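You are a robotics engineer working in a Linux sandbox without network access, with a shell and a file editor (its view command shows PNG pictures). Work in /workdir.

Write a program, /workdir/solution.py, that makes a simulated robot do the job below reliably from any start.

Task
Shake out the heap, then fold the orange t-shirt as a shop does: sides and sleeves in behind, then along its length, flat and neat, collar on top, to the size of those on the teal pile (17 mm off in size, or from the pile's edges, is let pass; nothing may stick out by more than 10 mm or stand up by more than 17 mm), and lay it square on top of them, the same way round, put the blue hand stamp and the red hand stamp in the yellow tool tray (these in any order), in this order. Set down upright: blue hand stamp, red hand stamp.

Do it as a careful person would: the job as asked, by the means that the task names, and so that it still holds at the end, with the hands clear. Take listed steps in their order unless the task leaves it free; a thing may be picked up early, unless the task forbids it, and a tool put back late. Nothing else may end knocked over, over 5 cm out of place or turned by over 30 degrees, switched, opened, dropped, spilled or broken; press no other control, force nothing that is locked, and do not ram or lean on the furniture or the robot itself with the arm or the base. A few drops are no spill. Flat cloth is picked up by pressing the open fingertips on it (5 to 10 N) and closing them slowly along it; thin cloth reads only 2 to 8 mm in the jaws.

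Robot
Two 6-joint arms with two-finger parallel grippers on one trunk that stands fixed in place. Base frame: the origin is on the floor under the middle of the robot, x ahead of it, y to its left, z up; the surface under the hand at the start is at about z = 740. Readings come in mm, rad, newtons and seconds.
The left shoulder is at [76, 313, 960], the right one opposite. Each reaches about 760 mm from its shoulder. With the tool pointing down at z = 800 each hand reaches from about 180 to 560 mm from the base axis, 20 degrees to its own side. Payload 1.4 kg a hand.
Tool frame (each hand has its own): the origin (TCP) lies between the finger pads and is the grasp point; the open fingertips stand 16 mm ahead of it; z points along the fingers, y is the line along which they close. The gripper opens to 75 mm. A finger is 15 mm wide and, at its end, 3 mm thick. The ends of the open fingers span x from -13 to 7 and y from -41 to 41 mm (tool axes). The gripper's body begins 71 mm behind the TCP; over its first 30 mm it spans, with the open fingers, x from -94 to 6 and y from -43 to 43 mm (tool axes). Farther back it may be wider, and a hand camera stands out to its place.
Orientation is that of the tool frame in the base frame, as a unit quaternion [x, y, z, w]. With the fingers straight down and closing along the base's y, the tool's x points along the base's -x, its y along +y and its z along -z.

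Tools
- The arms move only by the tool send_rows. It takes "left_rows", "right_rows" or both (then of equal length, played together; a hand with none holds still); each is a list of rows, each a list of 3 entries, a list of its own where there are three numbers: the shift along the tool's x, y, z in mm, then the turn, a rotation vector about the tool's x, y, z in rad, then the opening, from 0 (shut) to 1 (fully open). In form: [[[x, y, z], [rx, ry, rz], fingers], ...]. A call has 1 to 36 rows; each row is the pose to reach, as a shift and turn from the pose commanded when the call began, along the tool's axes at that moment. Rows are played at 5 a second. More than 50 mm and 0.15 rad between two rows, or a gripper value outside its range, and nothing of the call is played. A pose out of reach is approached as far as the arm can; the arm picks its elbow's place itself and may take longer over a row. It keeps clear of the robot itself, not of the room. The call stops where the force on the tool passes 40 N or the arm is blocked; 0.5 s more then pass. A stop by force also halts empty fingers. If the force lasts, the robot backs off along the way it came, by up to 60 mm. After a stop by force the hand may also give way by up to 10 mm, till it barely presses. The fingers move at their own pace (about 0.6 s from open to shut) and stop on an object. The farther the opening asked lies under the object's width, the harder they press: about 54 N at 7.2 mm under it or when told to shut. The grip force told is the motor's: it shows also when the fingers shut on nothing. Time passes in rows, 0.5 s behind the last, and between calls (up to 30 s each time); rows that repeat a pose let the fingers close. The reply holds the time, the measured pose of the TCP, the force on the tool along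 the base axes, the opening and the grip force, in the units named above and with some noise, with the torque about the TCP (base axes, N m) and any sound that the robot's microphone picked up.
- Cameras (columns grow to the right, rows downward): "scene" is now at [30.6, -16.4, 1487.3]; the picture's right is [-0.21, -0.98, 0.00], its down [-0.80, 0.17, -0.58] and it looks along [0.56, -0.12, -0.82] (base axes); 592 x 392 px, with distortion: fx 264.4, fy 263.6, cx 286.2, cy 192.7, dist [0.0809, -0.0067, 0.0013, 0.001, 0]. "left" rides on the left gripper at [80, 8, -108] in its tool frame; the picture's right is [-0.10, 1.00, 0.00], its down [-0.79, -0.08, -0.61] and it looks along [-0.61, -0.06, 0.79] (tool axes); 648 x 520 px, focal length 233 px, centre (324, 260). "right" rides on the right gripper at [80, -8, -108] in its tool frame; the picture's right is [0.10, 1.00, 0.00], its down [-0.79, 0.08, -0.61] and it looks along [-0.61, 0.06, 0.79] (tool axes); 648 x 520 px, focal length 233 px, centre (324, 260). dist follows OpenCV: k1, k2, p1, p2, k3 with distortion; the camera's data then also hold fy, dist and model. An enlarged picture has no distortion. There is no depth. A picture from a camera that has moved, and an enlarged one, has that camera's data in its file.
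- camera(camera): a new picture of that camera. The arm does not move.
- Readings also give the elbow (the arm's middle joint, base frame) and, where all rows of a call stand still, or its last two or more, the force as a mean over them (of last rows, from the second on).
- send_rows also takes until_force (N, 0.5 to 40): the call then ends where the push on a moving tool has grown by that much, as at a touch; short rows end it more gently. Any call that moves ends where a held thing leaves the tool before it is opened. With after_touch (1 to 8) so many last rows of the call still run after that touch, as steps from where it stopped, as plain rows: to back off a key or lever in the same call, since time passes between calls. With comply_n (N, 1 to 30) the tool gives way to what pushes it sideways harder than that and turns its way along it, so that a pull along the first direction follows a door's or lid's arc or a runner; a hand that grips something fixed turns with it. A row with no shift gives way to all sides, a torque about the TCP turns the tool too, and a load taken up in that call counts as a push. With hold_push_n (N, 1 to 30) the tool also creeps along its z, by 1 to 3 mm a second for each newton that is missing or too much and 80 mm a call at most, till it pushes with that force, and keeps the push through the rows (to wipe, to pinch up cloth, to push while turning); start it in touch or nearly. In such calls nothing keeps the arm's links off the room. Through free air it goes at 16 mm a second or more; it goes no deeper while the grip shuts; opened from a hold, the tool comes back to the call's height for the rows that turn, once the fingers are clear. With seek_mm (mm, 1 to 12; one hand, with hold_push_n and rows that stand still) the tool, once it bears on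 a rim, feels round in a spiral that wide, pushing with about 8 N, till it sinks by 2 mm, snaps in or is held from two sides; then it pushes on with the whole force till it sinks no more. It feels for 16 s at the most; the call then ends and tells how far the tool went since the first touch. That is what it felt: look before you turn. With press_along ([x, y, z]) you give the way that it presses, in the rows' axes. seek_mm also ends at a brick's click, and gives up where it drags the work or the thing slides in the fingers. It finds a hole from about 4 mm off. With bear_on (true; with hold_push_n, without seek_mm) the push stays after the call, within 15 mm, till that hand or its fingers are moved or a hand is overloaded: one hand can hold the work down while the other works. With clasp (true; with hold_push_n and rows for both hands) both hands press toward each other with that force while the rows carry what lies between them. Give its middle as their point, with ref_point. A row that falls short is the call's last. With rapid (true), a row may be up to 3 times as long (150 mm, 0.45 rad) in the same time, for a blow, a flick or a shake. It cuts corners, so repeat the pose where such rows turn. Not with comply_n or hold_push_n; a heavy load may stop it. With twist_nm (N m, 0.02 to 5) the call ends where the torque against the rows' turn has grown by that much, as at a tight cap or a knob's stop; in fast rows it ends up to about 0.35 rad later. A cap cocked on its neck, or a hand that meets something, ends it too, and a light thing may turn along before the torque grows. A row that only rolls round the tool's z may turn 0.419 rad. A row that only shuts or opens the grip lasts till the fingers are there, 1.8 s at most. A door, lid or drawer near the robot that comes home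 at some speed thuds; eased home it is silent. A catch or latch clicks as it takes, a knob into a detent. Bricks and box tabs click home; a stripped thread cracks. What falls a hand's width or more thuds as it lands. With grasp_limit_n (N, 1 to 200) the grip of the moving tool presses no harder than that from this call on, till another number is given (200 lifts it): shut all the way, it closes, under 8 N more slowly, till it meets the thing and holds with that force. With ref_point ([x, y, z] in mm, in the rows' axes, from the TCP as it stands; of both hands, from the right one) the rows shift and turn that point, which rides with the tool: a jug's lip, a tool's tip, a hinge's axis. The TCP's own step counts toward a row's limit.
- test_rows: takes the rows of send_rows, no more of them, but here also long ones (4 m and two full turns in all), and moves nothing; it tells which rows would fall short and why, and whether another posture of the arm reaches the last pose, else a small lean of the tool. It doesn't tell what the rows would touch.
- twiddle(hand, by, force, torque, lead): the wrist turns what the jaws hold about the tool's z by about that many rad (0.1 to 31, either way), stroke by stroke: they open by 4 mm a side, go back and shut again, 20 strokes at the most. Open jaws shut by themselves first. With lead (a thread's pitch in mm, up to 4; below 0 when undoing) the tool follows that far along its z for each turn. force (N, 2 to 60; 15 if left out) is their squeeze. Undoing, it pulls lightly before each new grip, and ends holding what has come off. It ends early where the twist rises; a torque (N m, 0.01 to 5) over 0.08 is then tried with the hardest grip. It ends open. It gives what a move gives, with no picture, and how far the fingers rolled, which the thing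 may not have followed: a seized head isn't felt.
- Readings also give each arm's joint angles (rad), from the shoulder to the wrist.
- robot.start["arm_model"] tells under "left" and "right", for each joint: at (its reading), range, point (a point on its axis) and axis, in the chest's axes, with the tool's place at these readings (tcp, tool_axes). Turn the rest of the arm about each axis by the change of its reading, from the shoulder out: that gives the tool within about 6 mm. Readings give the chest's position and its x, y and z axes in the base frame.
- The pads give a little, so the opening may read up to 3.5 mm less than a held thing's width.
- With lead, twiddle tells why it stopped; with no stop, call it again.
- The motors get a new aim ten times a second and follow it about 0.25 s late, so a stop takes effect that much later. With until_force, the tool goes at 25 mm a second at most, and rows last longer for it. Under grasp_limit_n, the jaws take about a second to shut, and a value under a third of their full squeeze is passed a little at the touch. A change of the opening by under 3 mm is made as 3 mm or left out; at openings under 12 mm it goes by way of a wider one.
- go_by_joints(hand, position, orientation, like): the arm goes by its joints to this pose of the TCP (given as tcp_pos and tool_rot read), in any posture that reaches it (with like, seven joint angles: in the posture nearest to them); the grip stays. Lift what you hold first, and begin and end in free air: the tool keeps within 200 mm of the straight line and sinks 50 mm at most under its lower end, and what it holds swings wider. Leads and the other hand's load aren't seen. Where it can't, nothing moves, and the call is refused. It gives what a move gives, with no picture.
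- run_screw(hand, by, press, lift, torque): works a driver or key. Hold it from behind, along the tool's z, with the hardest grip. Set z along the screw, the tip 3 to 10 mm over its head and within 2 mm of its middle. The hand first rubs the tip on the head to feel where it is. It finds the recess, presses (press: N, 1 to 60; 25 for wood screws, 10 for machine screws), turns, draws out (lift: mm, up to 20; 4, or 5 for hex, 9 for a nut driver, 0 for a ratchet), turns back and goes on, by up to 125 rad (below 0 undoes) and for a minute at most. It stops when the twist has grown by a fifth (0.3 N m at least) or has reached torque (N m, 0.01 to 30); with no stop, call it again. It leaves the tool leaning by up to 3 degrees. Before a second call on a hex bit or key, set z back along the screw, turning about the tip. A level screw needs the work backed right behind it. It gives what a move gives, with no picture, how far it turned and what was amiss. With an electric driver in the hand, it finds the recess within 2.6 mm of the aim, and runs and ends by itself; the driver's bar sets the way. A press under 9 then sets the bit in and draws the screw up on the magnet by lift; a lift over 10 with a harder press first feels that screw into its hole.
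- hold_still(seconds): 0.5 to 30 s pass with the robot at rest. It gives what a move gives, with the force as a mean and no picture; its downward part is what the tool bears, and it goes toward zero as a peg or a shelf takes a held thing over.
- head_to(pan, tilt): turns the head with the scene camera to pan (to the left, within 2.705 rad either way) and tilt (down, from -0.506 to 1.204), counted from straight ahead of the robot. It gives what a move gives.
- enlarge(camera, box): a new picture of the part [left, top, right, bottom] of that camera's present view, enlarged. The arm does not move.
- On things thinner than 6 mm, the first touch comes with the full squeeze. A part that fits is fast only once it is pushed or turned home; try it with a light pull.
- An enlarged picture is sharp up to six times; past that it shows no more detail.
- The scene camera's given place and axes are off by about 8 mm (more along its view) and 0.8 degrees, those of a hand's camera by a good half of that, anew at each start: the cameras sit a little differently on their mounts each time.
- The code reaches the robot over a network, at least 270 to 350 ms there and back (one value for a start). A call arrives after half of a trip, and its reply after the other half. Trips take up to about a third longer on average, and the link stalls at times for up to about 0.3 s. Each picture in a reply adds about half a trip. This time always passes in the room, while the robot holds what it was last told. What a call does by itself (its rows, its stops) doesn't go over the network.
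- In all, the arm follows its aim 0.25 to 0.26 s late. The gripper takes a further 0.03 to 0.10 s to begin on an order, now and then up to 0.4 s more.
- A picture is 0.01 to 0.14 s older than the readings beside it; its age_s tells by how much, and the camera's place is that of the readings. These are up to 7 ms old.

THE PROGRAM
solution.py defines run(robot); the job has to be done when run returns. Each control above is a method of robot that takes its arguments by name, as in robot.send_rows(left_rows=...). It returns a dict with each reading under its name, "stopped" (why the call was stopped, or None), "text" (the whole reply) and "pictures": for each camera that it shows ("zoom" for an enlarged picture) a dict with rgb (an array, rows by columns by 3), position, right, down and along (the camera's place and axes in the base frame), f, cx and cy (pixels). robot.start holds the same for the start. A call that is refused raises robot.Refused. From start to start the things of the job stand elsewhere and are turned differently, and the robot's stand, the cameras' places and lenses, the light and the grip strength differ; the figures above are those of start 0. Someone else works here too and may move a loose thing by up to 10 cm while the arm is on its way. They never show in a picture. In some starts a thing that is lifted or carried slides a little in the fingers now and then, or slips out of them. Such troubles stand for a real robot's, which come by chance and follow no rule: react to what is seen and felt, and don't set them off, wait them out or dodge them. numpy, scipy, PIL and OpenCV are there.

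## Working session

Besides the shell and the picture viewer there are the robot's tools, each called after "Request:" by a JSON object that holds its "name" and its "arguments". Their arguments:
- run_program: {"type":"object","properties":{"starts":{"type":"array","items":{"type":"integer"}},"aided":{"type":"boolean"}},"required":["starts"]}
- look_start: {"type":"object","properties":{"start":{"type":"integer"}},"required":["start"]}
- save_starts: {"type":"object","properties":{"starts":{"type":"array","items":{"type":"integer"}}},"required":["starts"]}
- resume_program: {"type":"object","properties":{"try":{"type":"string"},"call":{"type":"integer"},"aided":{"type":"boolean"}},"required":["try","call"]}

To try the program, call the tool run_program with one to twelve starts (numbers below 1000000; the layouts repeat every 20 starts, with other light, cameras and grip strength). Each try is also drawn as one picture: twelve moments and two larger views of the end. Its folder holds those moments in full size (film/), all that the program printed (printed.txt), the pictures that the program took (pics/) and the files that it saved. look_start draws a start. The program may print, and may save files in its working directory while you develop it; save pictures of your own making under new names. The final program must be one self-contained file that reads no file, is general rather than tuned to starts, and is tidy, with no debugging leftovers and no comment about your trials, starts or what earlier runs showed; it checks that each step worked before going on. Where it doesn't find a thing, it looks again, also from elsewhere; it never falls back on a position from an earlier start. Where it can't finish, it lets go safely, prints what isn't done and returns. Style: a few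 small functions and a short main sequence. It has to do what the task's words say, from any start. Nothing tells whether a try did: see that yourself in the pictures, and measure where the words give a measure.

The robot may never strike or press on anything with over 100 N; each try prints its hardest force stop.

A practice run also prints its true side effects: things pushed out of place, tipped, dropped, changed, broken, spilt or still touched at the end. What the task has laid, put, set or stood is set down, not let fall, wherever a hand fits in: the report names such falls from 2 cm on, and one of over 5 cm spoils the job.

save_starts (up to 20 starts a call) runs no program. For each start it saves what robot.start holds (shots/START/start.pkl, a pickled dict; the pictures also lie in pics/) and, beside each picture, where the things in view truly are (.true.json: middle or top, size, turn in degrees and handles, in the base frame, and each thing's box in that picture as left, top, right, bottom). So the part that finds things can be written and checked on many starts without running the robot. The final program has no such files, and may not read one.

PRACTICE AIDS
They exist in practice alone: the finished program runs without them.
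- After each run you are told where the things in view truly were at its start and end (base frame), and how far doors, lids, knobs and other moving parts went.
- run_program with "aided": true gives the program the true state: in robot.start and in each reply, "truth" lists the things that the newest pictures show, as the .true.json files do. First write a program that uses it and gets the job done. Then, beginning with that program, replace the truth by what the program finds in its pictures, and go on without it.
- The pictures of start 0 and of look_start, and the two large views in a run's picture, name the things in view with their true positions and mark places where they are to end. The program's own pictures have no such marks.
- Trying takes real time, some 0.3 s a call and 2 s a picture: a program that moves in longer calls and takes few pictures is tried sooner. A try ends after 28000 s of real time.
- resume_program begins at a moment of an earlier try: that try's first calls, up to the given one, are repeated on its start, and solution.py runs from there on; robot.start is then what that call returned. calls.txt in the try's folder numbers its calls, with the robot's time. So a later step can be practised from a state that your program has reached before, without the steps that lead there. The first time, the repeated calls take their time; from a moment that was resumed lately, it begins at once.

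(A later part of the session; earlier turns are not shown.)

```bash
cd /workdir && cat src/c_shake.py
```

```text
# ---------------------------------------------------------------- handling cloth

def press_and_close(rig, view, hand, spot, level):
    """Presses the open fingertips on the spot and closes them slowly; with a view, the hand's camera guides them."""
    steep = rig.aim[hand].turn.apply(unit(CAMERA - TIP))[2]

    def miss(trust):
        if view and trust and steep > 0.27:
            shift, differ = shift_seen(rig, hand, view, spot)
            if differ > 0.25:
                raise Mishap("the cloth is not where it was seen")
            rig.offset[hand][:2] += trust * shift
        return vec(spot - rig.place(hand)[:2], 0)

    sink, rise, error = pressing(hand, vec(spot, level), rig.aim[hand].turn), [], miss(steep > 0.6)
    touch = vec(rig.goal(hand)[:2], level)
    for trust in (1, 0.7, 0.6):
        touch += error * (0.8 if rise else 1)
        rig.move(*rise, {hand: Goal(touch + (0, 0, 24))}, {hand: Goal(touch + (0, 0, 9))},
                 {hand: Goal(touch + sink), "step": 5}, REST)
        rig.offset[hand][2] = np.clip(rig.reading(hand)[0][2] - level, -14, 14)
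        error = miss(trust)
        touch = vec((rig.goal(hand) - sink)[:2], level)
        if np.linalg.norm(error) < 6 or not view:
            break
        rise = [{hand: Goal(touch + (0, 0, 28))}]
    closing = [{hand: Goal(touch + sink - (0, 0, 1 - gap / 30), gap=gap)} for gap in np.arange(rig.aim[hand].gap - 7, 12, -7)]
    rig.move({hand: Goal(touch + sink), "step": 5}, *closing, {hand: Goal(gap=0)}, REST, {hand: Goal(touch)})
    note("pinched", hand, "miss", error[:2], "z", rig.place(hand)[2], "gap", rig.gap(hand), "offset", rig.offset[hand], "view", steep)  #dbg


def pinch(rig, choose, gap=38, thickness=(1.2, 12), height=CLOTH, dips=(0.14, 0.26, 0.05), turns=None):
    """Pinches the cloth up at the {hand: (spot, closing line)} that choose(view) gives; gives {hand: (spot, turn)}.

    After a miss it looks anew and dips the outer finger differently. Only at a thin edge can the hand cameras guide it.
    """
    for dip in dips:
        view = look(rig, heights=(height,))
        spots = choose(view)
        chosen = turns or pinch_turns({hand: (spot + rig.offset[hand][:2], line) for hand, (spot, line) in spots.items()}, dip)
        poses = {hand: (spots[hand][0], chosen[hand]) for hand in spots}
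        level = {hand: TABLE + 1 + max(turn.apply([x, y, 0])[2] for x in (-5, 5) for y in (-gap / 2, gap / 2))
                 for hand, (_, turn) in poses.items()}
        draw(view, "pinch", [spot for spot, _ in poses.values()]); tell()  #dbg
        try:
            for hand in poses:
                rig.offset[hand][2] = 0
            rig.move({hand: Goal(vec(max(spot[0], 300), spot[1] + SIDE[hand] * 60, 890), turn, gap) for hand, (spot, turn) in poses.items()},
                     *[{hand: Goal(vec(spot, level[hand] + above)) for hand, (spot, _) in poses.items()} for above in (90, 26)], REST)
            for hand, (spot, _) in poses.items():
                press_and_close(rig, view if height == CLOTH else None, hand, spot, level[hand])
                if not thickness[0] < rig.gap(hand) < thickness[1]:
                    raise Mishap(f"the {hand} hand did not get hold of the cloth")
            return poses
        except Mishap as mishap:
            print("Mishap in pinch:", mishap)  #dbg
            let_go(rig, poses)
    raise Mishap("the cloth could not be pinched up")


def holding(rig):
    return [hand for hand in SIDE if rig.aim[hand].gap == 0 and rig.gap(hand) > 0.5]


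def check_hold(rig, hands=SIDE):
    if not set(hands) <= set(holding(rig)):
        raise Mishap("the cloth slipped from the fingers")


def let_go(rig, hands=SIDE):
    """Opens the hands where they are, lifts them off and parks them; arms that hinder each other first move apart."""
    for _ in range(3):
        with contextlib.suppress(Mishap):
            return rig.move({hand: Goal(gap=max(36, rig.aim[hand].gap)) for hand in hands}, REST, rig.shifted(vec(0, 0, 40), hands, rows=2),
                            {hand: Goal(vec(rig.goal(hand)[:2], max(900, rig.goal(hand)[2] + 40))) for hand in hands},
                            {hand: parked(hand) for hand in hands})
        for hand in hands:
            with contextlib.suppress(Mishap):
                rig.move(rig.shifted(vec(0, SIDE[hand] * 60, 10), [hand], rows=3))
    raise Mishap("the hands cannot get clear")


def pair(x, y, z, width, turn=0.0, toe=None, **pace):
    """Both hands, so far apart about a middle, on a line that is turned from the y axis."""
    half = vec(leftward(along(turn)) * width / 2, 0)
    return {**{hand: Goal(vec(x, y, z) + side * half, None if toe is None else down(turn / 2 - side * toe))
               for hand, side in SIDE.items()}, **pace}


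def shake(rig, x, y, z, width):
    rig.move(*[pair(x + swing, y, z, width, step=140) for swing in (60, -60, 60, -60, 60, -60, 0)], {"rows": 3}, rapid=True)
    check_hold(rig)


def hang(rig, x, y, z, width, widest):
    """Lifts the held cloth clear, draws it taut and shakes it; gives the distance between the hands."""
    apart = rig.goal("left") - rig.goal("right")
    turn, start = bearing(apart) - np.pi / 2, np.linalg.norm(apart)
    rig.move(rig.shifted(vec(0, 0, 70), rows=3), pair(400, y + 30 * abs(turn), 1000, min(start, width), 0.55 * turn, 0.3),
             pair(x, y, z, width, toe=0.25))
    check_hold(rig)
    while width < widest:
        width += 30
        rig.move(pair(x, y, z, width), REST)
        pull = sum(side * (rig.goal(hand) - rig.place(hand))[1] for hand, side in SIDE.items())
        if pull > 17:
            width -= pull - 10
            break
    shake(rig, x, y, z, width)
    return width


def lay_down(rig, y, width, way=1):
    """Draws the hanging cloth down flat, with its lower edge farthest from the robot."""
    if way == 0:
        rig.move(pair(620, y, 1130, width), pair(560, y, 1040, width), pair(330, y, 830, width), pair(270, y, 770, width, toe=0.7))
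    if way == 1:
        rig.move(pair(620, y, 1140, width), pair(545, y, 1030, width, step=140), pair(340, y, 845, width, step=100),
                 pair(270, y, 770, width, toe=0.7), rapid=True)
    if way == 2:
        rig.move(pair(620, y, 1090, width), pair(330, y, 830, width), pair(270, y, 770, width, toe=0.7))


def put_down(rig, y):
    """After a mishap: lays cloth that still hangs from a hand on the table, and parks the empty hands."""
    if any(rig.place(hand)[2] > 900 for hand in holding(rig)):
        y -= 110 * sum(SIDE[hand] for hand in holding(rig))
        with contextlib.suppress(Mishap):
            rig.move(pair(400, y, 1170, 300, toe=0.25))
            lay_down(rig, y, 300)
    if len(holding(rig)) < 2:
        let_go(rig, [hand for hand in SIDE if hand not in holding(rig)])


def outermost(view, directions):
    """For {hand: direction} the spots just inside the outline's farthest point in that direction."""
    return {hand: (farthest(view.edge, view.middle, out, 999) - 11 * out, out) for hand, out in directions.items()}


def heap_ends(view):
    apart = np.linalg.norm(view.edge[:, None] - view.edge[None], axis=-1)
    ends = sorted(view.edge[list(np.unravel_index(apart.argmax(), apart.shape))], key=lambda end: -end @ vec(0.3, 1))
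    return outermost(view, {hand: side * unit(ends[0] - ends[1]) for hand, side in SIDE.items()})


def sleeve_tips(view):
    return outermost(view, {hand: unit(vec(-0.2, side)) for hand, side in SIDE.items()})


def hem_corners(view):
    hem = find_hem(view)
    if not hem:
        raise Mishap("the hem does not lie free")
    across = unit(hem[0] - hem[1])
    return {hand: (corner - 9 * side * across - 9 * hem[2], unit(side * across + 0.3 * hem[2]))
            for (hand, side), corner in zip(SIDE.items(), hem)}


def turn_round(rig):
    """Lays the held edge down along x and takes it again with the hands exchanged."""
    def turned(y, z, turn):
        leg = pair(422, y, z, 290, turn, 0.3)
        return {**leg, "left": Goal(leg["left"].place, down(-0.5 * turn, (0, -0.5)))}

    def ends(view):
        outs = {hand: unit(vec(side, 0.7)) for hand, side in SIDE.items()}
        return {hand: (farthest(view.edge, left_at[hand], out, 70) - 12 * out, out) for hand, out in outs.items()}

    rig.move(rig.shifted(vec(30, 0, 70), rows=3), pair(420, -130, 1120, 340, 0.0, 0.3), {"rows": 3}, turned(-160, 1080, 0.8),
             turned(-170, 940, 1.2), turned(-95, 830, 1.5), turned(-10, 775, 1.57), turned(0, 760, 1.57))
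    left_at = {"left": rig.place("right")[:2], "right": rig.place("left")[:2]}
    let_go(rig)
    pinch(rig, ends)


def lay_flat(rig, lane):
    """Swings the hanging shirt down on its face, collar first, till it lies open; gives its frame."""
    def over(u, z, **pace):
        return pair(*lane.at(u, 0), z, 300, lane.angle, **pace)

    for attempt in range(3):
        if attempt:
            rig.move(over(380, 830), over(200, 1100), over(100, 1250))
            shake(rig, *lane.at(100, 0), 1250, 300)
        rig.move(over(170, 1240), {"rows": 2}, over(-20, 1200, step=100), over(95, 1060, step=110),
                 over(380, 810, step=110), over(418, 758), rapid=True)
        check_hold(rig)
        view = look(rig)
        frame = lane.fitted(view.edge, np.arange(220, 361, 20))
        width = np.median(np.diff(frame.span(view.edge, 1, np.arange(220, 361, 20))))
        length = np.mean([frame.local(rig.place(hand)[:2])[0] for hand in SIDE])
        reach = frame.local(view.edge)[:, 1]
        draw(view, "flat", [frame.at(0, 0), frame.at(436, 0), rig.place("left"), rig.place("right")]); tell(); note("flat", frame.origin, frame.angle, "width", width, "length", length, "sleeves", reach.max(), reach.min(), "area", view.area(view.shape))  #dbg
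        if face_up(view):
            break
        if 310 < width < 340 and length > 405 and min(reach.max(), -reach.min()) > (185 if attempt else 215):
            let_go(rig)
            return frame
    raise Mishap("the shirt does not lie flat on its face")


def open_up(rig, y, choose):
    """Shakes the shirt and lays it down, from hold to hold, till it lies on its face with the hem free."""
    older, tucked = "right", 0
    for _ in range(12):
        try:
            if not holding(rig):
                pinch(rig, choose)
            elif len(holding(rig)) == 1:
                older, = holding(rig)
                pinch(rig, lambda view: outermost(view, {hand: vec(1, 0) for hand in SIDE if hand != older}))
            lay_down(rig, y, hang(rig, 400, y, 1170, 340, 460))
            view = look(rig)
            draw(view, "laid"); tell()  #dbg
            hem = find_hem(view)
            if hem and face_up(view):
                turn_round(rig)
            elif hem and stitched(view, *hem):
                return let_go(rig)
            elif hem and tucked < 2:
                tucked += 1
            else:
                tucked = 0
                let_go(rig, [older])
        except Mishap as mishap:
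            print("Mishap in open_up:", mishap)  #dbg
            put_down(rig, y)
    raise Mishap("the shirt does not come open")


def shake_out(rig, y, choose):
    """Takes the shirt from a heap to lying flat on its face, its collar at y; choose(view) says where it is first taken up."""
    open_up(rig, max(y - 25, -110), choose)
    pinch(rig, hem_corners)
    hang(rig, 340, y + 10, 1250, 240, 300)
    x = 250 - np.mean([rig.offset[hand][0] for hand in SIDE])
    return lay_flat(rig, Frame(vec(x, y), min(0.15, np.arctan2(-15 - y, 420))))
```

```bash
cd /workdir && cat src/d_fold.py
```

```text
# ---------------------------------------------------------------- folding

def turn_over(rig, hand, spot, turn, end):
    """Carries the pinched edge from the spot over to the end, so that the cloth behind it rolls over."""
    inward, rise = unit(end - spot), min(80, 0.5 * np.linalg.norm(end - spot))
    arc = [{hand: Goal(vec(spot + (end - spot) * (1 - np.cos(angle)) / 2,
                           743 + rise * np.sin(angle) + 12 * angle / np.pi + 8 * (angle < 1.6)),
                       leaning(0.5 * inward * -angle / np.pi) * turn), "step": 35} for angle in np.pi * np.arange(1, 7) / 6]
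    rig.move(*arc, REST)
    note("turned", hand, spot, "to", end, "miss", rig.place(hand) - vec(end, 755))  #dbg
    check_hold(rig, [hand])
    last = rig.goal(hand)
    rig.move({hand: Goal(gap=28)}, {hand: Goal(last + vec(20 * inward, 6)), "rows": 3},
             {hand: Goal(last + vec(20 * inward, 110), turn)}, {hand: parked(hand)})


def fold_sleeve(rig, frame, hand, tilt=0.072):
    """Turns one sleeve, and the side below it, over onto the back."""
    side = SIDE[hand]
    out, near = side * frame.axes[1], frame.at(104, side * 220)
    spot, turn = pinch(rig, lambda view: {hand: (farthest(view.edge, near, unit(out - 0.25 * frame.axes[0]), 90) - 12 * out, out)})[hand]
    normal = unit(out + tilt * frame.axes[0])
    note("sleeve", hand, frame.local(spot))  #dbg
    turn_over(rig, hand, spot, turn, spot - 2 * normal * ((spot - frame.at(94, side * 102)) @ normal))


def fold_corner(rig, frame, hand):
    """Turns a hem corner in, if it has not followed its sleeve."""
    side = SIDE[hand]
    out, near = side * frame.axes[1], frame.at(400, side * 130)
    view = look(rig, heights=(CLOTH + 4,))
    hem = np.median(frame.span(view.edge, 0, vec(-20, 0, 20))[:, 1])
    note("corner", hand, frame.local(farthest(view.edge, near, out, 90)), hem)  #dbg
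    if side * frame.local(farthest(view.edge, near, out, 90))[1] > 118:
        spot, turn = pinch(rig, lambda view: {hand: (farthest(view.edge, near, out, 90) - 11 * out, out)})[hand]
        turn_over(rig, hand, spot, turn, frame.at(hem - 12, side * (92 - np.linalg.norm(spot - frame.at(hem, side * 92)))))


def shoulder_turn(hand, angle, tip, lean=0.5):
    """Jaws that close along the shirt and lean in from its sides, so that the two hands have room."""
    yaw = angle - SIDE[hand] * np.pi / 2
    return down(yaw, lean * along(yaw) + tip * along(angle))


def at_shoulders(frame, u, z, tip, left_lean=0.5, **pace):
    return {"left": Goal(frame.at(u, 73, z), shoulder_turn("left", frame.angle, tip, left_lean)),
            "right": Goal(frame.at(u, -73, z), shoulder_turn("right", frame.angle, tip)), **pace}


def smooth_and_leave(rig, sweep):
    """Opens the jaws a little, strokes the pinched ridge out along {hand: sweep} and parks the hands."""
    rig.move({hand: Goal(gap=26) for hand in SIDE}, {**{hand: Goal(rig.goal(hand) + vec(sweep[hand], 0)) for hand in SIDE}, "rows": 4},
             {hand: Goal(rig.goal(hand) + vec(1.1 * sweep[hand], 0) + (0, side * 26, 140)) for hand, side in SIDE.items()},
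             {hand: parked(hand) for hand in SIDE})


def fold_length(rig, frame, fast=True):
    """Lifts the strip by its shoulders, which draws the hem nearer, and lays the collar half over onto the hem half."""
    def shoulders(view):
        nonlocal frame
        frame = frame.fitted(view.edge, np.arange(60, 381, 20))
        draw(view, "strip", [frame.at(0, 0), frame.at(436, 0)]); note("strip", frame.origin, frame.angle, "\n", frame.span(view.edge, 1, np.arange(40, 415, 30)).T.round(0))  #dbg
        return {hand: (frame.at(34, side * 71), frame.axes[0]) for hand, side in SIDE.items()}

    pinch(rig, shoulders, 56, (2.0, 14), CLOTH + 5, turns={hand: shoulder_turn(hand, frame.angle, 0.1) for hand in SIDE})
    rig.move(*[at_shoulders(frame, *stage) for stage in ((40, 790, 0.1), (30, 870, 0.15, 0.7), (-25, 910, 0.1, 1.0))], REST)
    check_hold(rig)
    view = look(rig, heights=(CLOTH + 5,))
    hem = np.median(frame.span(view.edge, 0, np.arange(-30, 31, 15))[:, 1])
    drift = frame.span(view.edge, 1, hem - vec(25, 40, 55)).mean()
    draw(view, "raised", [frame.at(hem, drift)]); tell(); note("raised hem", hem, "drift", drift); zoom(rig, "z_raised", frame.at(130, 0), 200)  #dbg
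    frame, end = Frame(frame.origin, frame.angle + drift / hem), hem - 30
    rig.move(at_shoulders(frame, -10, 900, 0.1))
    if fast:
        rig.move(*[at_shoulders(frame, *stage, step=140) for stage in ((end - 140, 900, 0), (end - 45, 840, -0.3), (end, 776, -0.55))], REST, rapid=True)
    else:
        rig.move(*[at_shoulders(frame, *stage, step=35) for stage in ((end - 150, 900, 0), (end - 70, 862, -0.3), (end - 20, 805, -0.5), (end, 772, -0.55))], REST)
    check_hold(rig)
    note("fold end", end, [(frame.local(rig.place(hand)[:2]), round(rig.place(hand)[2])) for hand in SIDE]); zoom(rig, "z_over", frame.at(hem - 100, 0), 160)  #dbg
    smooth_and_leave(rig, dict.fromkeys(SIDE, 45 * frame.axes[0]))
    return Frame(frame.at(hem + 22, 0), frame.angle + np.pi)


# ---------------------------------------------------------------- laying it on the pile

def find_pile(rig):
    """The frame of the pile's top shirt, whose collar points away from the robot."""
    view = look(rig, "teal", PILE_LAYERS, STOCK_AREA)
    frame = Frame(view.middle + (PACK[0] / 2, 0), np.pi).fitted(view.edge, np.arange(50, 191, 10))
    frame = Frame(frame.at(-7, 3), frame.angle + 0.015)        # the lower shirt shows at two of the top one's edges
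    draw(view, "pile", [frame.at(0, 0), frame.at(229, 0)], [view.edge]); note("pile", frame.at(114.5, 0), frame.angle - np.pi, frame.span(view.edge, 0, [-50, 0, 50]).T, frame.span(view.edge, 1, [40, 110, 190]).T, truth("teal"))  #dbg
    return frame


def measure_pack(view, frame):
    """The frame of the folded shirt that lies about there, and its length and width."""
    frame = frame.fitted(view.edge, np.arange(60, 191, 10))
    length = np.median(frame.span(view.edge, 0, np.arange(-60, 61, 15))[:, 1])
    draw(view, "pack", [frame.at(0, 0), frame.at(length, 0)], k=1.5); note("pack", frame.origin, frame.angle, "length", frame.span(view.edge, 0, np.arange(-75, 76, 15)).T.round(0), "\n", frame.span(view.edge, 1, np.arange(40, 201, 20)).T.round(0))  #dbg
    return frame, length, np.ptp(frame.span(view.edge, 1, np.arange(50, 191, 20)))


def holding_pack(frame, u, z, across, **pace):
    """Both hands on the pack's shoulders, which point away from the robot."""
    angle = frame.angle - np.pi
    return {**{hand: Goal(frame.at(u, -side * (72 if across else 64), z),
                          down(angle, -0.2 * side * leftward(along(angle))) if across else shoulder_turn(hand, angle, -0.1))
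               for hand, side in SIDE.items()}, **pace}


def lift_pack(rig, frame, across):
    """Pinches all layers at the shoulders and lifts the pack so that it hangs with its front to the robot."""
    length = None

    def shoulders(view):
        nonlocal frame, length
        frame, length, _ = measure_pack(view, frame)
        right, left = np.median(frame.span(view.edge, 1, vec(45, 55, 65)), 0)
        if across:
            return {"left": (frame.at(52, right + 20), -frame.axes[1]), "right": (frame.at(52, left - 20), frame.axes[1])}
        return {hand: (frame.at(44, -side * 62), frame.axes[0]) for hand, side in SIDE.items()}

    if across:
        pinch(rig, shoulders, 56, (3.5, 18), CLOTH + 14, (0.16, 0.06, 0.26))
    else:
        pinch(rig, shoulders, 72, (3.5, 18), CLOTH + 14, turns={hand: shoulder_turn(hand, frame.angle - np.pi, -0.12) for hand in SIDE})
    rig.move(*[holding_pack(frame, u, z, across) for u, z in ((56, 790), (85, 850), (150, 915), (190, 970), (150, 1030))])
    check_hold(rig)
    return length


def lay_on_pile(rig, pile, length, across):
    """Sets the fold down at the pile's near edge and lays the pack over toward the far one, till it lies square."""
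    def over(frame, u, z, **pace):
        leg = holding_pack(frame, u, z, across, **pace)
        if not across:
            leg["left"] = Goal(leg["left"].place, down(frame.angle - np.pi - np.interp(u, (50, 200), (1.57, 0.8)), (0, -0.45)))
        return leg

    grip = (PACK[0] - length) / 2 + (52 if across else 46)
    path = ((222, 985), (218, 955), (150, 915), (grip + 30, 850), (grip, 805))
    rig.move(over(pile, 140, 1030, step=35), over(pile, 210, 1020))
    rig.move(over(pile, *path[0]), REST); tell(); zoom(rig, "z_hang", pile.at(180, 0), 200, 850)  #dbg
    rig.move(*[over(pile, *stage, step=25) for stage in path[1:]], REST)
    check_hold(rig)
    view = look(rig, heights=(PILE_TOP + 14,), area=around(pile.at(115, 0), 170))
    fold = pile.span(view.edge, 0, vec(-60, -45, 45, 60))[:, 1].reshape(2, 2).mean(1) - (PACK[0] + length) / 2
    middle = pile.span(view.edge, 1, vec(90, 110, 170, 190)).mean(1).reshape(2, 2).mean(1)
    draw(view, "land", [pile.at(u, v) for u in (0, 229) for v in (-94, 94)] + [rig.place(h) for h in SIDE], k=2); tell(); note("land: fold", fold, "middle", middle, [(pile.local(rig.place(hand)[:2]), round(rig.place(hand)[2])) for hand in SIDE])  #dbg
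    smooth_and_leave(rig, {hand: -24 * side * pile.axes[1] if across else -40 * pile.axes[0] for hand, side in SIDE.items()})
    view = look(rig, heights=(PILE_TOP + 14,), area=around(pile.at(115, 0), 170))  #dbg
    draw(view, "final", [pile.at(u, v) for u in (0, 229) for v in (-94, 94)], k=2); tell(); note("final", pile.span(view.edge, 0, np.arange(-75, 76, 15)).T.round(0), "\n", pile.span(view.edge, 1, np.arange(40, 201, 20)).T.round(0))  #dbg
```

```bash
cd /workdir && cat src/e_stamps.py src/f_main.py src/dev.py exp/e3.py build.py
```

```text
# ---------------------------------------------------------------- the stamps

def stamp_turn(spot, lean):
    out = outward("left", spot)
    return down(bearing(out), lean * out)


def lean_for(spot):
    turn = reachable("left", vec(spot, KNOB + 20), stamp_turn(spot, 0), 0.06)
    return np.arccos(min(1, -turn.apply([0, 0, 1])[2]))


def on_knob(spot, lean, above=0.0, **pace):
    """The left hand with the middle of its pads so far above the knob of a stamp that stands at the spot."""
    turn = stamp_turn(spot, lean)
    return {"left": Goal(vec(spot, KNOB + above) + turn.apply([0, 0, TIP[2]]), turn), **pace}


def see_stamp(rig, colour, near):
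    close = Map(hand_picture(rig, "left"), around(near, 130), HANDLE)
    handle = close.thing(colour)
    if close.area(handle) < 100:
        raise Mishap(f"the {colour} stamp is not under the hand")
    draw(close, "stamp", [close.xy[handle].mean(0), rig.place("left")], k=2); note("stamp", colour, near, close.xy[handle].mean(0) - near, close.area(handle), "hand", rig.place("left"), (truth(colour) or {}).get("centre"))  #dbg
    return close.xy[handle].mean(0)


def take_stamp(rig, colour, spot, lean):
    """Follows the stamp with the hand camera, feels for its height and grips its knob; gives its place and the lean."""
    rig.offset["left"][:] = 0
    rig.move({"left": Goal(vec(spot, 900), stamp_turn(spot, lean), 60)})
    for _ in range(4):
        lean = max(lean, lean_for(spot))
        rig.move(on_knob(spot, lean, 48), REST)
        last, spot = spot, see_stamp(rig, colour, spot)
        if np.linalg.norm(spot - last) < 15:
            break
    lag = vec((rig.goal("left") - rig.place("left"))[:2], 0)
    beside = vec(on_knob(spot, lean)["left"].place[:2], MAT + 2) + lag
    rig.move({"left": Goal(beside + (0, 0, 60))}, {"left": Goal(beside + (0, 0, 12)), "step": 16},
             {"left": Goal(beside + pressing("left", beside, stamp_turn(spot, lean), 5)), "step": 5}, REST)
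    rig.offset["left"][2] = np.clip(rig.reading("left")[0][2] - beside[2], -14, 14)
    note("felt", rig.offset["left"][2])  #dbg
    rig.move(on_knob(spot, lean, 4, step=12), REST)
    for _ in range(3):
        spot = see_stamp(rig, colour, spot)
        miss = on_knob(spot, lean)["left"].place - rig.place("left")
        if np.abs(miss).max() < 4:
            break
        rig.move(rig.shifted(0.8 * miss, ["left"], step=8), REST)
    rig.move({"left": Goal(gap=34)}, {"left": Goal(gap=0)}, {"rows": 2})
    note("gripped", miss, rig.gap("left"))  #dbg
    if not 12 < rig.gap("left") < 26:
        raise Mishap(f"the hand did not close on the {colour} stamp")
    return spot, lean


def stand_stamp(rig, tray, spot, lean):
    """Carries the held stamp low over the tray's rim and lowers it till it stands."""
    low = rig.place("left")[2] + TRAY_FLOOR - MAT
    rig.move(rig.shifted(vec(0, 0, 50), ["left"], rows=3), REST)
    rig.settle({"left": vec(rig.place("left")[:2], low + 42)}, (0, 0, 1))
    above = rig.goal("left")[2] - on_knob(spot, lean)["left"].place[2]
    for _ in range(3):
        rig.move(on_knob(spot, lean, above, step=30), REST)
        shift, differ = shift_seen(rig, "left", tray, tray.middle, "yellow", 60, 110)
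        if np.linalg.norm(shift) < 25 or differ > 0.15:
            break
        spot, tray = spot + shift, tray.moved(shift)
    if rig.gap("left") < 8:
        raise Mishap("the stamp slipped from the fingers")
    for height in (14, -4):
        miss = vec(on_knob(spot, lean)["left"].place[:2], low + height) - rig.place("left")
        rig.move(rig.shifted(miss * (height > 0, height > 0, 1), ["left"], step=8), REST)
    note("stood at", rig.place("left"), "low", low, "spot", spot)  #dbg
    rig.move({"left": Goal(gap=44)}, {"rows": 2}, {"left": Goal(vec(rig.goal("left")[:2], low + 70)), "rows": 3},
             {"left": Goal(vec(rig.goal("left")[:2], 920))}, {"left": parked("left")})


def find_stamp(rig, colour):
    return look(rig, colour, (HANDLE,), STOCK_AREA, 150).middle


def put_stamp(rig, colour, end):
    """Stands one stamp in the far (end 1) or near (end -1) half of the tray."""
    tray = look(rig, "yellow", (TRAY_FLOOR, TRAY_RIM), STOCK_AREA)
    lengthwise = np.linalg.eigh(np.cov(tray.xy[tray.shape].T))[1][:, 1]
    target = tray.middle + 34 * end * lengthwise * np.sign(lengthwise[0])
    seen = find_stamp(rig, colour)
    note("tray", tray.middle, lengthwise, (truth("tool tray") or {}).get("centre"), "target", target)  #dbg
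    spot, lean = take_stamp(rig, colour, seen, lean_for(target))
    shift = (spot - seen) * (np.linalg.norm(spot - seen) < 30)
    stand_stamp(rig, tray.moved(shift), target + shift, lean)


# ---------------------------------------------------------------- the job

def run(robot):
    rig = Rig(robot)
    calibrate(rig)
    pile = find_pile(rig)
    y = np.clip(pile.at(115, 0)[1] - 370, -130, -55)
    lane = Frame(vec(230, y), np.arctan2(-15 - y, 420) if y > -100 else 0.15)
    frame = shake_out(rig, lane)
    let_go(rig)
    for hand in SIDE:
        fold_sleeve(rig, frame, hand)
    frame = fold_length(rig, frame)
    pile = find_pile(rig)
    lay_on_pile(rig, pile, lift_pack(rig, frame))
    put_stamp(rig, "red", 1)
    put_stamp(rig, "blue", -1)


# ======== development aids
import time as _time, pickle as _pickle, traceback as _tb
np.set_printoptions(precision=1, suppress=True, linewidth=220)
_lines, _log, _truth, _rigs, _keep = [], [], {}, {}, {}
def layout():
    c = truth('teal')['centre'][:2]; P = [(311,330),(318,314),(322,345),(325,346),(316,239),(337,397),(323,333),(321,343),(321,344),(313,332),(330,329),(311,311),(323,328),(322,321),(326,373),(328,289),(319,312),(334,369),(324,314),(319,343)]
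    return int(np.argmin(np.linalg.norm(np.array(P) - c, axis=1)))
def ticket(batch):
    import os
    for i in range(99):
        try: os.mkdir(f'/tmp/ticket_{batch}_{i}'); note('TICKET', i, os.getcwd()); return i
        except FileExistsError: pass
def keep(**frames): _keep.update({k: (f.origin, f.angle) if isinstance(f, Frame) else f for k, f in frames.items()})
def resumed(robot, folder, n):
    saved = _pickle.load(open(f'/workdir/runs/{folder}/rig.pkl', 'rb')); rig = Rig(robot); state, kept = _pickle.loads(saved[n]); robot.n = n
    vars(rig).update(state); rig.aim = {h: Goal(*g) for h, g in rig.aim.items()}; rig.scene = saved['scene']; _keep.update(kept)
    return rig, {k: Frame(*v) if isinstance(v, tuple) else v for k, v in kept.items()}
def zoom(rig, name, spot, reach=90, z=750):
    cv2.imwrite(f'{len(_log):03d}_{name}.png', head_picture(rig, around(spot, reach), (z, z + 20))['rgb'][..., ::-1])
def note(*a): _lines.append('      ' + ' '.join(f'{x:.2f}' if isinstance(x, (float, np.floating)) else str(x).replace('array', '') for x in a))
print = lambda *a: _lines.append('PRINT ' + ' '.join(map(str, a)))
def show(rig, hands):
    o = rig.state
    _rigs[rig.robot.n] = _pickle.dumps(({k: {h: tuple(g) for h, g in v.items()} if k == 'aim' else v for k, v in vars(rig).items() if k not in ('robot', 'state', 'scene')}, _keep))
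    if hasattr(rig, 'scene'): _rigs['scene'] = rig.scene
    for h in hands:
        _lines.append(f"        {h[0]} goal {rig.goal(h).round(0)} z {rig.aim[h].turn.apply([0,0,1]).round(1)} err {rig.reading(h)[0]-rig.aim[h].place} F {np.array(o.get(h+'_mean force', o[h+'_wrist_force']))} gap {o[h+'_finger_gap']}")
def truth(word='orange'):
    t = [t for k, t in _truth.items() if word in k]
    return t[0] if t else None
def tell():
    t = truth()
    if t: note('truth', str(t['own_corners']).replace('.0', ''), 'neck', t['neck'], 'open', t['lies_open'], 'top', t['top_z'], 'rect', str(t['corners']).replace('.0', ''))
def draw(m, name, pts=(), lines=(), k=1.0):
    rgb = cv2.remap(m.picture['rgb'], m.pixel, None, cv2.INTER_LINEAR); rgb[~m.seen] //= 2
    im = cv2.resize(rgb[::-1, ::-1, ::-1], None, fx=k, fy=k, interpolation=cv2.INTER_CUBIC); H, W = rgb.shape[:2]
    def px(q): i, j = (np.asarray(q)[:2] - m.origin) / m.CELL; return (int((W - 0.5 - j) * k), int((H - 0.5 - i) * k))
    for l in lines: cv2.polylines(im, [np.array([px(q) for q in l])], False, (255, 255, 0), 1)
    for q in pts: cv2.circle(im, px(q), 2, (255, 0, 0), -1)
    cv2.imwrite(f'{len(_log):03d}_{name}.png', im)
class _Logged:
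    def __init__(s, robot): s.robot, s.start, s.Refused, s.n = robot, robot.start, robot.Refused, 0; s.keep(s.start)
    def keep(s, o):
        seen = {}
        for t in o.get('truth') or []: seen.setdefault(t['name'], t)
        _truth.update(seen)
    def __getattr__(s, name):
        def call(**k):
            t = _time.time(); o = getattr(s.robot, name)(**k); s.keep(o); _log.append((name, o))
            if name not in ('camera', 'enlarge'):
                s.n += 1
                _lines.append(f'[{len(_log)}|{s.n}] {name} {"push " if "hold_push_n" in k else ""}real {_time.time()-t:.0f}s t={o.get("time")} ' + str([l[:200] for l in o['text'].split('\n') if not l.startswith(('left_', 'right_', 'time', 'chest', 'head pan', 'right joints', 'left joints', 'taken', 'stops so'))] or ''))
                open('log.txt', 'w').write('\n'.join(_lines) + '\n')
            return o
        return call
_run = globals().get('experiment') or run
def run(robot):
    try: _run(_Logged(robot))
    except Exception: _lines.append(_tb.format_exc())
    finally:
        open('log.txt', 'w').write('\n'.join(_lines) + '\n'); _pickle.dump(_rigs, open('rig.pkl', 'wb')); _pickle.dump([('start', robot.start)] + _log, open('log.pkl', 'wb'))
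def shirt(rig, fast, across):
    pile = find_pile(rig)
    y = np.clip(pile.at(115, 0)[1] - 370, -130, -55); keep(pile=pile)
    for attempt in range(2):
        try:
            frame = shake_out(rig, y, heap_ends if attempt == 0 else sleeve_tips); keep(frame=frame); break
        except Mishap as m:
            print('Mishap', m); put_down(rig, y); let_go(rig)
    for hand in SIDE:
        fold_sleeve(rig, frame, hand)
    zoom(rig, 'z_sides', frame.at(220, 0), 250)
    for hand in SIDE:
        fold_corner(rig, frame, hand)
    zoom(rig, 'z_strip', frame.at(220, 0), 250)
    frame = fold_length(rig, frame, fast); keep(frame=frame)
    zoom(rig, 'z_pack', frame.at(115, 0), 150)
    pile = find_pile(rig); keep(pile=pile)
    lay_on_pile(rig, pile, lift_pack(rig, frame, across), across)
    zoom(rig, 'z_final', pile.at(115, 0), 150, 790)
def experiment(robot):
    k = ticket(54); fast, across = k % 2 == 0, k % 3 > 0
    rig = Rig(robot)
    calibrate(rig)
    note('VARIANT fast', fast, 'across', across, layout())
    try: shirt(rig, fast, across)
    except Exception as m:
        print('Mishap', repr(m), _tb.format_exc()[-400:]); put_down(rig, -80); let_go(rig)
    for colour, end in (('red', 1), ('blue', -1)):
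        try: put_stamp(rig, colour, end)
        except Mishap as m:
            print('Mishap', m); let_go(rig, ['left'])
"""build.py [final] [extra files]: joins src/?_*.py into solution.py"""
import sys,glob
a=sys.argv[1:]; s=''.join(open(f).read() for f in sorted(glob.glob('/workdir/src/?_*.py')))
if a[:1]==['final']: s=''.join(l for l in s.splitlines(True) if not l.rstrip().endswith('#dbg')).rstrip()+'\n'
else: s+='\n'.join(open(f).read() for f in a)+open('/workdir/src/dev.py').read()
open('/workdir/solution.py','w').write(s); compile(s,'solution.py','exec')
```

```bash
cd /workdir && cat tmp/traytest.py tmp/dry3.py tmp/ed.py tmp/ev.py tmp/fin.py; cat tmp/lg.sh; ls runs | tail -15; df -h /workdir | tail -1
```

```text
import re,glob,numpy as np,pickle,sys,cv2
sys.path.insert(0,'/workdir'); import solution as S
from solution import *
np.set_printoptions(precision=0,suppress=True,linewidth=200)
import builtins; print=builtins.print
TRAY=(170,130)
def fit_tray(picture, near):
    foot, rim = (Map(picture, around(near, 240), z) for z in (MAT, TRAY_RIM))
    vote = ((2 * (foot.thing("yellow") & rim.thing("yellow")) - 1) * (foot.seen & rim.seen)).astype(np.float32)
    cells, best = (np.moveaxis(np.indices((145, 145)), 0, -1) - 72) * Map.CELL, (-1, None)
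    for angle in np.arange(-1.5, 1.6, 0.06):
        inside = (np.abs(Frame(0, angle).local(cells)) < np.divide(TRAY, 2)-3).all(-1)
        _, score, _, (column, row) = cv2.minMaxLoc(cv2.matchTemplate(vote, inside.astype(np.float32), cv2.TM_CCORR))
        best = max(best, (score / inside.sum(), Frame(rim.xy[row + 72, column + 72], angle)), key=lambda found: found[0])
    return best
class R: pass
for d in sorted(glob.glob('runs/054_*')):
    L=pickle.load(open(f'{d}/log.pkl','rb')); RR=pickle.load(open(f'{d}/rig.pkl','rb')); n=0; first=None
    for i,(name,o) in enumerate(L):
        if name not in ('camera','enlarge','start'): n+=1; state=o
        for t in o.get('truth') or []:
            if t['name']=='yellow tool tray': T=t
        if name=='camera' and 'left' in o['pictures'] and 12<state['left_finger_gap']<26 and state['left_tcp_pos'][1]>270:
            rig=Rig.__new__(Rig); vars(rig).update(pickle.loads(RR[n])[0]); rig.state=state; rig.call=lambda *a,**k:o
            p=hand_picture(rig,'left'); s,f=fit_tray(p,rig.place('left')[:2]); z=rig.reading('left')[1].apply([0,0,1])
            print(d[-7:],i,'hand',rig.place('left'),f'lean {np.arccos(-z[2]):.2f}','hand-tray',rig.place('left')[:2]-T['centre'][:2],'est-true',f.origin-T['centre'][:2],f'ang {f.angle-np.radians(T["yaw"]+90):.2f} score {s:.2f}')
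    print('   stamp hover err',[np.round(np.array(m[0].split(),float)+np.array(m[1].split(),float)-np.array(m[2].split(',')[:2],float)).tolist() for m in re.findall(r'stamp \w+ \[([^\]]*)\] \[([^\]]*)\] .*\] \[([^\]]*)\]\n(?:[^\n]*\n){2}\s+felt',open(d+'/log.txt').read())])
"""kinematic check of the shirt paths with a made-up view"""
import sys; sys.path.insert(0,'/workdir/tmp'); sys.path.insert(0,'/workdir')
from dry2 import *
import cv2
def shape_view(poly,z=744):
    m=S.Map.__new__(S.Map); area=(100,900,-450,600); m.origin=S.vec(area[0],area[2]); m.z=z
    m.xy=np.stack(np.meshgrid(np.arange(*area[:2],1.5),np.arange(*area[2:],1.5),indexing='ij'),-1)
    mask=np.zeros(m.xy.shape[:2],np.uint8); cv2.fillPoly(mask,[((np.array(poly)-m.origin)/1.5)[:,::-1].astype(np.int32)],1)
    m.shape=mask>0; m.edge=m.outline(m.shape); m.middle=m.xy[m.shape].mean(0); return m
half=[(12,0),(0,50),(29,92),(104,240),(191,207),(179,164),(436,164)]
flat=half+[(u,-v) for u,v in half[::-1]]
strip=[(0,92),(436,92),(436,-92),(0,-92)]
packp=[(0,92),(228,92),(228,-92),(0,-92)]
S.zoom=lambda *a,**k:None; S.draw=lambda *a,**k:None; S.tell=lambda:None
S.shift_seen=lambda *a,**k:(np.zeros(2),0.0)
S.hand_picture=lambda *a:None
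cur={}; S.show=lambda *a:None
S.pressing=lambda *a:np.zeros(3)
def _press(self,hand,*legs,force=3): self.move(*legs)
def _touch(self,hand,force=3): self.move(self.shifted(S.vec(0,0,-8),[hand]))
S.look=lambda *a,**k:cur['v']
for n,py in ((0,330),(4,239),(5,397)):
    f=Fake(n); rig=S.Rig(f); S.park(rig); print('=== start',n)
    y=np.clip(py-370,-130,-55); lane=S.Frame(S.vec(250,y),min(0.15,np.arctan2(-15-y,420)))
    def step(name,fn):
        c=f.calls; t=f.t; r=fn()
        if '-v' in sys.argv or n==0: print('   ^',name,'calls',c+1,f.calls,'t',round(f.t-t))
        return r
    def views(*polys):
        v=[shape_view(p) for p in polys]; S.look=lambda *a,**k: v.pop(0) if len(v)>1 else v[0]
    views([(412,-203),(360,-154),(250,-250),(238,-307),(320,-340)]); f.thick=1.8
    step('heap',lambda:S.pinch(rig,S.heap_ends)); step('hang',lambda:S.lay_down(rig,max(y-25,-110),S.hang(rig,400,max(y-25,-110),1170,340,460)))
    views([(250,0),(578,10),(585,-220),(280,-220)])
    S.face_up=lambda *a:False
    step('turn',lambda:S.turn_round(rig)); step('hang',lambda:S.lay_down(rig,max(y-25,-110),S.hang(rig,400,max(y-25,-110),1170,340,460))); S.let_go(rig)
    S.find_hem=lambda v:(S.vec(560,y-25+150),S.vec(560,y-25-150),S.vec(1,0))
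    step('hem',lambda:S.pinch(rig,S.hem_corners)); S.hang(rig,340,y+10,1250,240,300)
    views([lane.at(*p) for p in flat])
    fr=step('lay',lambda:S.lay_flat(rig,lane))
    for h in S.SIDE: step('sleeve',lambda:S.fold_sleeve(rig,fr,h))
    views([lane.at(*p) for p in [(0,92),(280,88),(380,137),(436,88),(436,-88),(380,-137),(280,-88),(0,-92)]])
    for h in S.SIDE: step('corner',lambda:S.fold_corner(rig,fr,h))
    for way in (True,False):
        views([lane.at(*p) for p in strip],[lane.at(*p) for p in [(0,92),(255,92),(255,-92),(0,-92)]]); f.thick=4
        pk=step('length',lambda:S.fold_length(rig,fr,way))
        views([pk.at(*p) for p in packp]); f.thick=7
        L=step('lift',lambda:S.lift_pack(rig,pk,way))
        pile=S.Frame(S.vec(320+114,py),np.pi); views([pile.at(*p) for p in packp])
        step('pile',lambda:S.lay_on_pile(rig,pile,L,way))
    S.see_stamp=lambda r,c,near:near; f.thick=18
    tray=shape_view([(540,290),(700,290),(700,410),(540,410)])
    for sp,tg in (((620,230),(655,350)),((527,240),(587,350))):
        spot,lean=step('stamp',lambda:S.take_stamp(rig,'red',S.vec(sp),S.lean_for(S.vec(tg)))); step('stand',lambda:S.stand_stamp(rig,tray,S.vec(tg),lean))
def sub(f,a,b):
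    f='/workdir/src/'+f; s=open(f).read(); assert a in s,(f,a[:60]); open(f,'w').write(s.replace(a,b))
def between(f,a,b,new):
    f='/workdir/src/'+f; s=open(f).read(); i=s.index(a); j=s.index(b,i) if b else len(s); open(f,'w').write(s[:i]+new+s[j:])
"""ev.py RUNPREFIX [starts]: one-line event story of each try"""
import sys,glob,re
for d in sorted(glob.glob(f'/workdir/runs/{sys.argv[1]}_start*'),key=lambda d:int(d.split('start')[-1])):
    if sys.argv[2:] and d.split('start')[-1] not in sys.argv[2:]: continue
    out=[]; n=0; t=0
    for l in open(d+'/log.txt'):
        m=re.match(r'\[(\d+)\|\d+\].* t=([\d.]+)',l)
        if m: n,t=int(m[1]),float(m[2]); continue
        s=l.strip()
        m=re.match(r'pinched (\w)\w+ .* gap ([\d.]+)',s)
        if m: e=f'{m[1]}{float(m[2]):.1f}'
        elif s.startswith('PRINT'): e=f'[{n}]!'+re.sub(r'Mishap( in \w+:)?|the |a move was cut short |hand did not get hold of cloth|\(the readings.*|; .*','',s[6:].replace('did not get hold of the cloth','miss')).strip()[:58]
        elif re.match(r'(flat|sleeve|corner|strip|raised|pack|land|final|tray|stitch|VARIANT)\b',s): e=(f'{s.split()[0].upper()}@{n}' if not s.startswith('VAR') else s[8:])
        elif s.startswith('hem score'): e='hem'+s.split()[2][:4]
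        elif 'Error' in s: e=s[:100]
        else: continue
        if not out or out[-1][0]!=e: out.append([e,1])
        else: out[-1][1]+=1
    print('==',d.split('/')[-1],t,' '.join(e+(f'x{c}' if c>1 else '') for e,c in out))
"""fin.py RUNPREFIX: true end state per try (aided runs)"""
import sys,glob,pickle,numpy as np
np.set_printoptions(precision=0,suppress=True,linewidth=200)
def loc(t,p,key='centre'):
    a=np.radians(t['yaw']+90); R=np.array([[np.cos(a),np.sin(a)],[-np.sin(a),np.cos(a)]]); return R@(np.array(p[:2])-t[key][:2])
for d in sorted(glob.glob(f'/workdir/runs/{sys.argv[1]}_start*'),key=lambda d:int(d.split('start')[-1])):
    L=pickle.load(open(d+'/log.pkl','rb')); T={}; T0={}
    for n,o in L:
        s={}
        for t in o.get('truth') or []: s.setdefault(t['name'],t)
        T.update(s)
        for k in s: T0.setdefault(k,s[k])
    o=T.get('orange t-shirt'); p=T.get('folded teal t-shirt'); tr=T.get('tray'); out=d.split('/')[-1]
    if o and p and np.linalg.norm(loc(p,o['centre']))<120: out+=f" shirt {[loc(p,c).round().astype(int).tolist() for c in o['corners']]} neck {loc(p,o['neck'])} z {o['centre'][2]:.0f}/{o['top_z']:.0f}"
    for c in ('blue','red'):
        s=T.get(c+' hand stamp')
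        if s and tr: out+=f" {c} {loc(tr,s['centre'],'top')} z{s['centre'][2]:.0f} t{s['tilt']}"
    for k in ('tray','folded teal t-shirt'):
        if k in T:
            m=np.array(T[k].get('centre',T[k].get('top')))-T0[k].get('centre',T0[k].get('top'))
            if np.abs(m).max()>2: out+=f' {k[-4:]} moved {m}'
    print(out)
#!/bin/bash
# compact log: lg.sh RUN [from call] [to call]
awk -v a=${2:-0} -v b=${3:-999} '/^\[[0-9]+\|/{n=substr($1,2)+0} n>=a && n<=b' /workdir/runs/$1/log.txt | sed -e 's/ send_rows//; s/real [0-9]*s //; s/  */ /g; s/\[ /[/g; s/\. / /g; s/\.\]/]/g; s/ rect .*//; s/ z \[[^]]*\]//; s/, /,/g' | awk '{ if ($0 ~ /^\[/) printf "\n%s", $0; else printf " |%s", $0 }' | cut -c1-${4:-420}
051_start12
052_start12
053_start12
054_start13
054_start19
054_start20
054_start21
054_start22
054_start23
054_start24
054_start26
054_start29
054_start32
054_start35
054_start38
/dev/vda        252G  6.5G   75G   9% /
```

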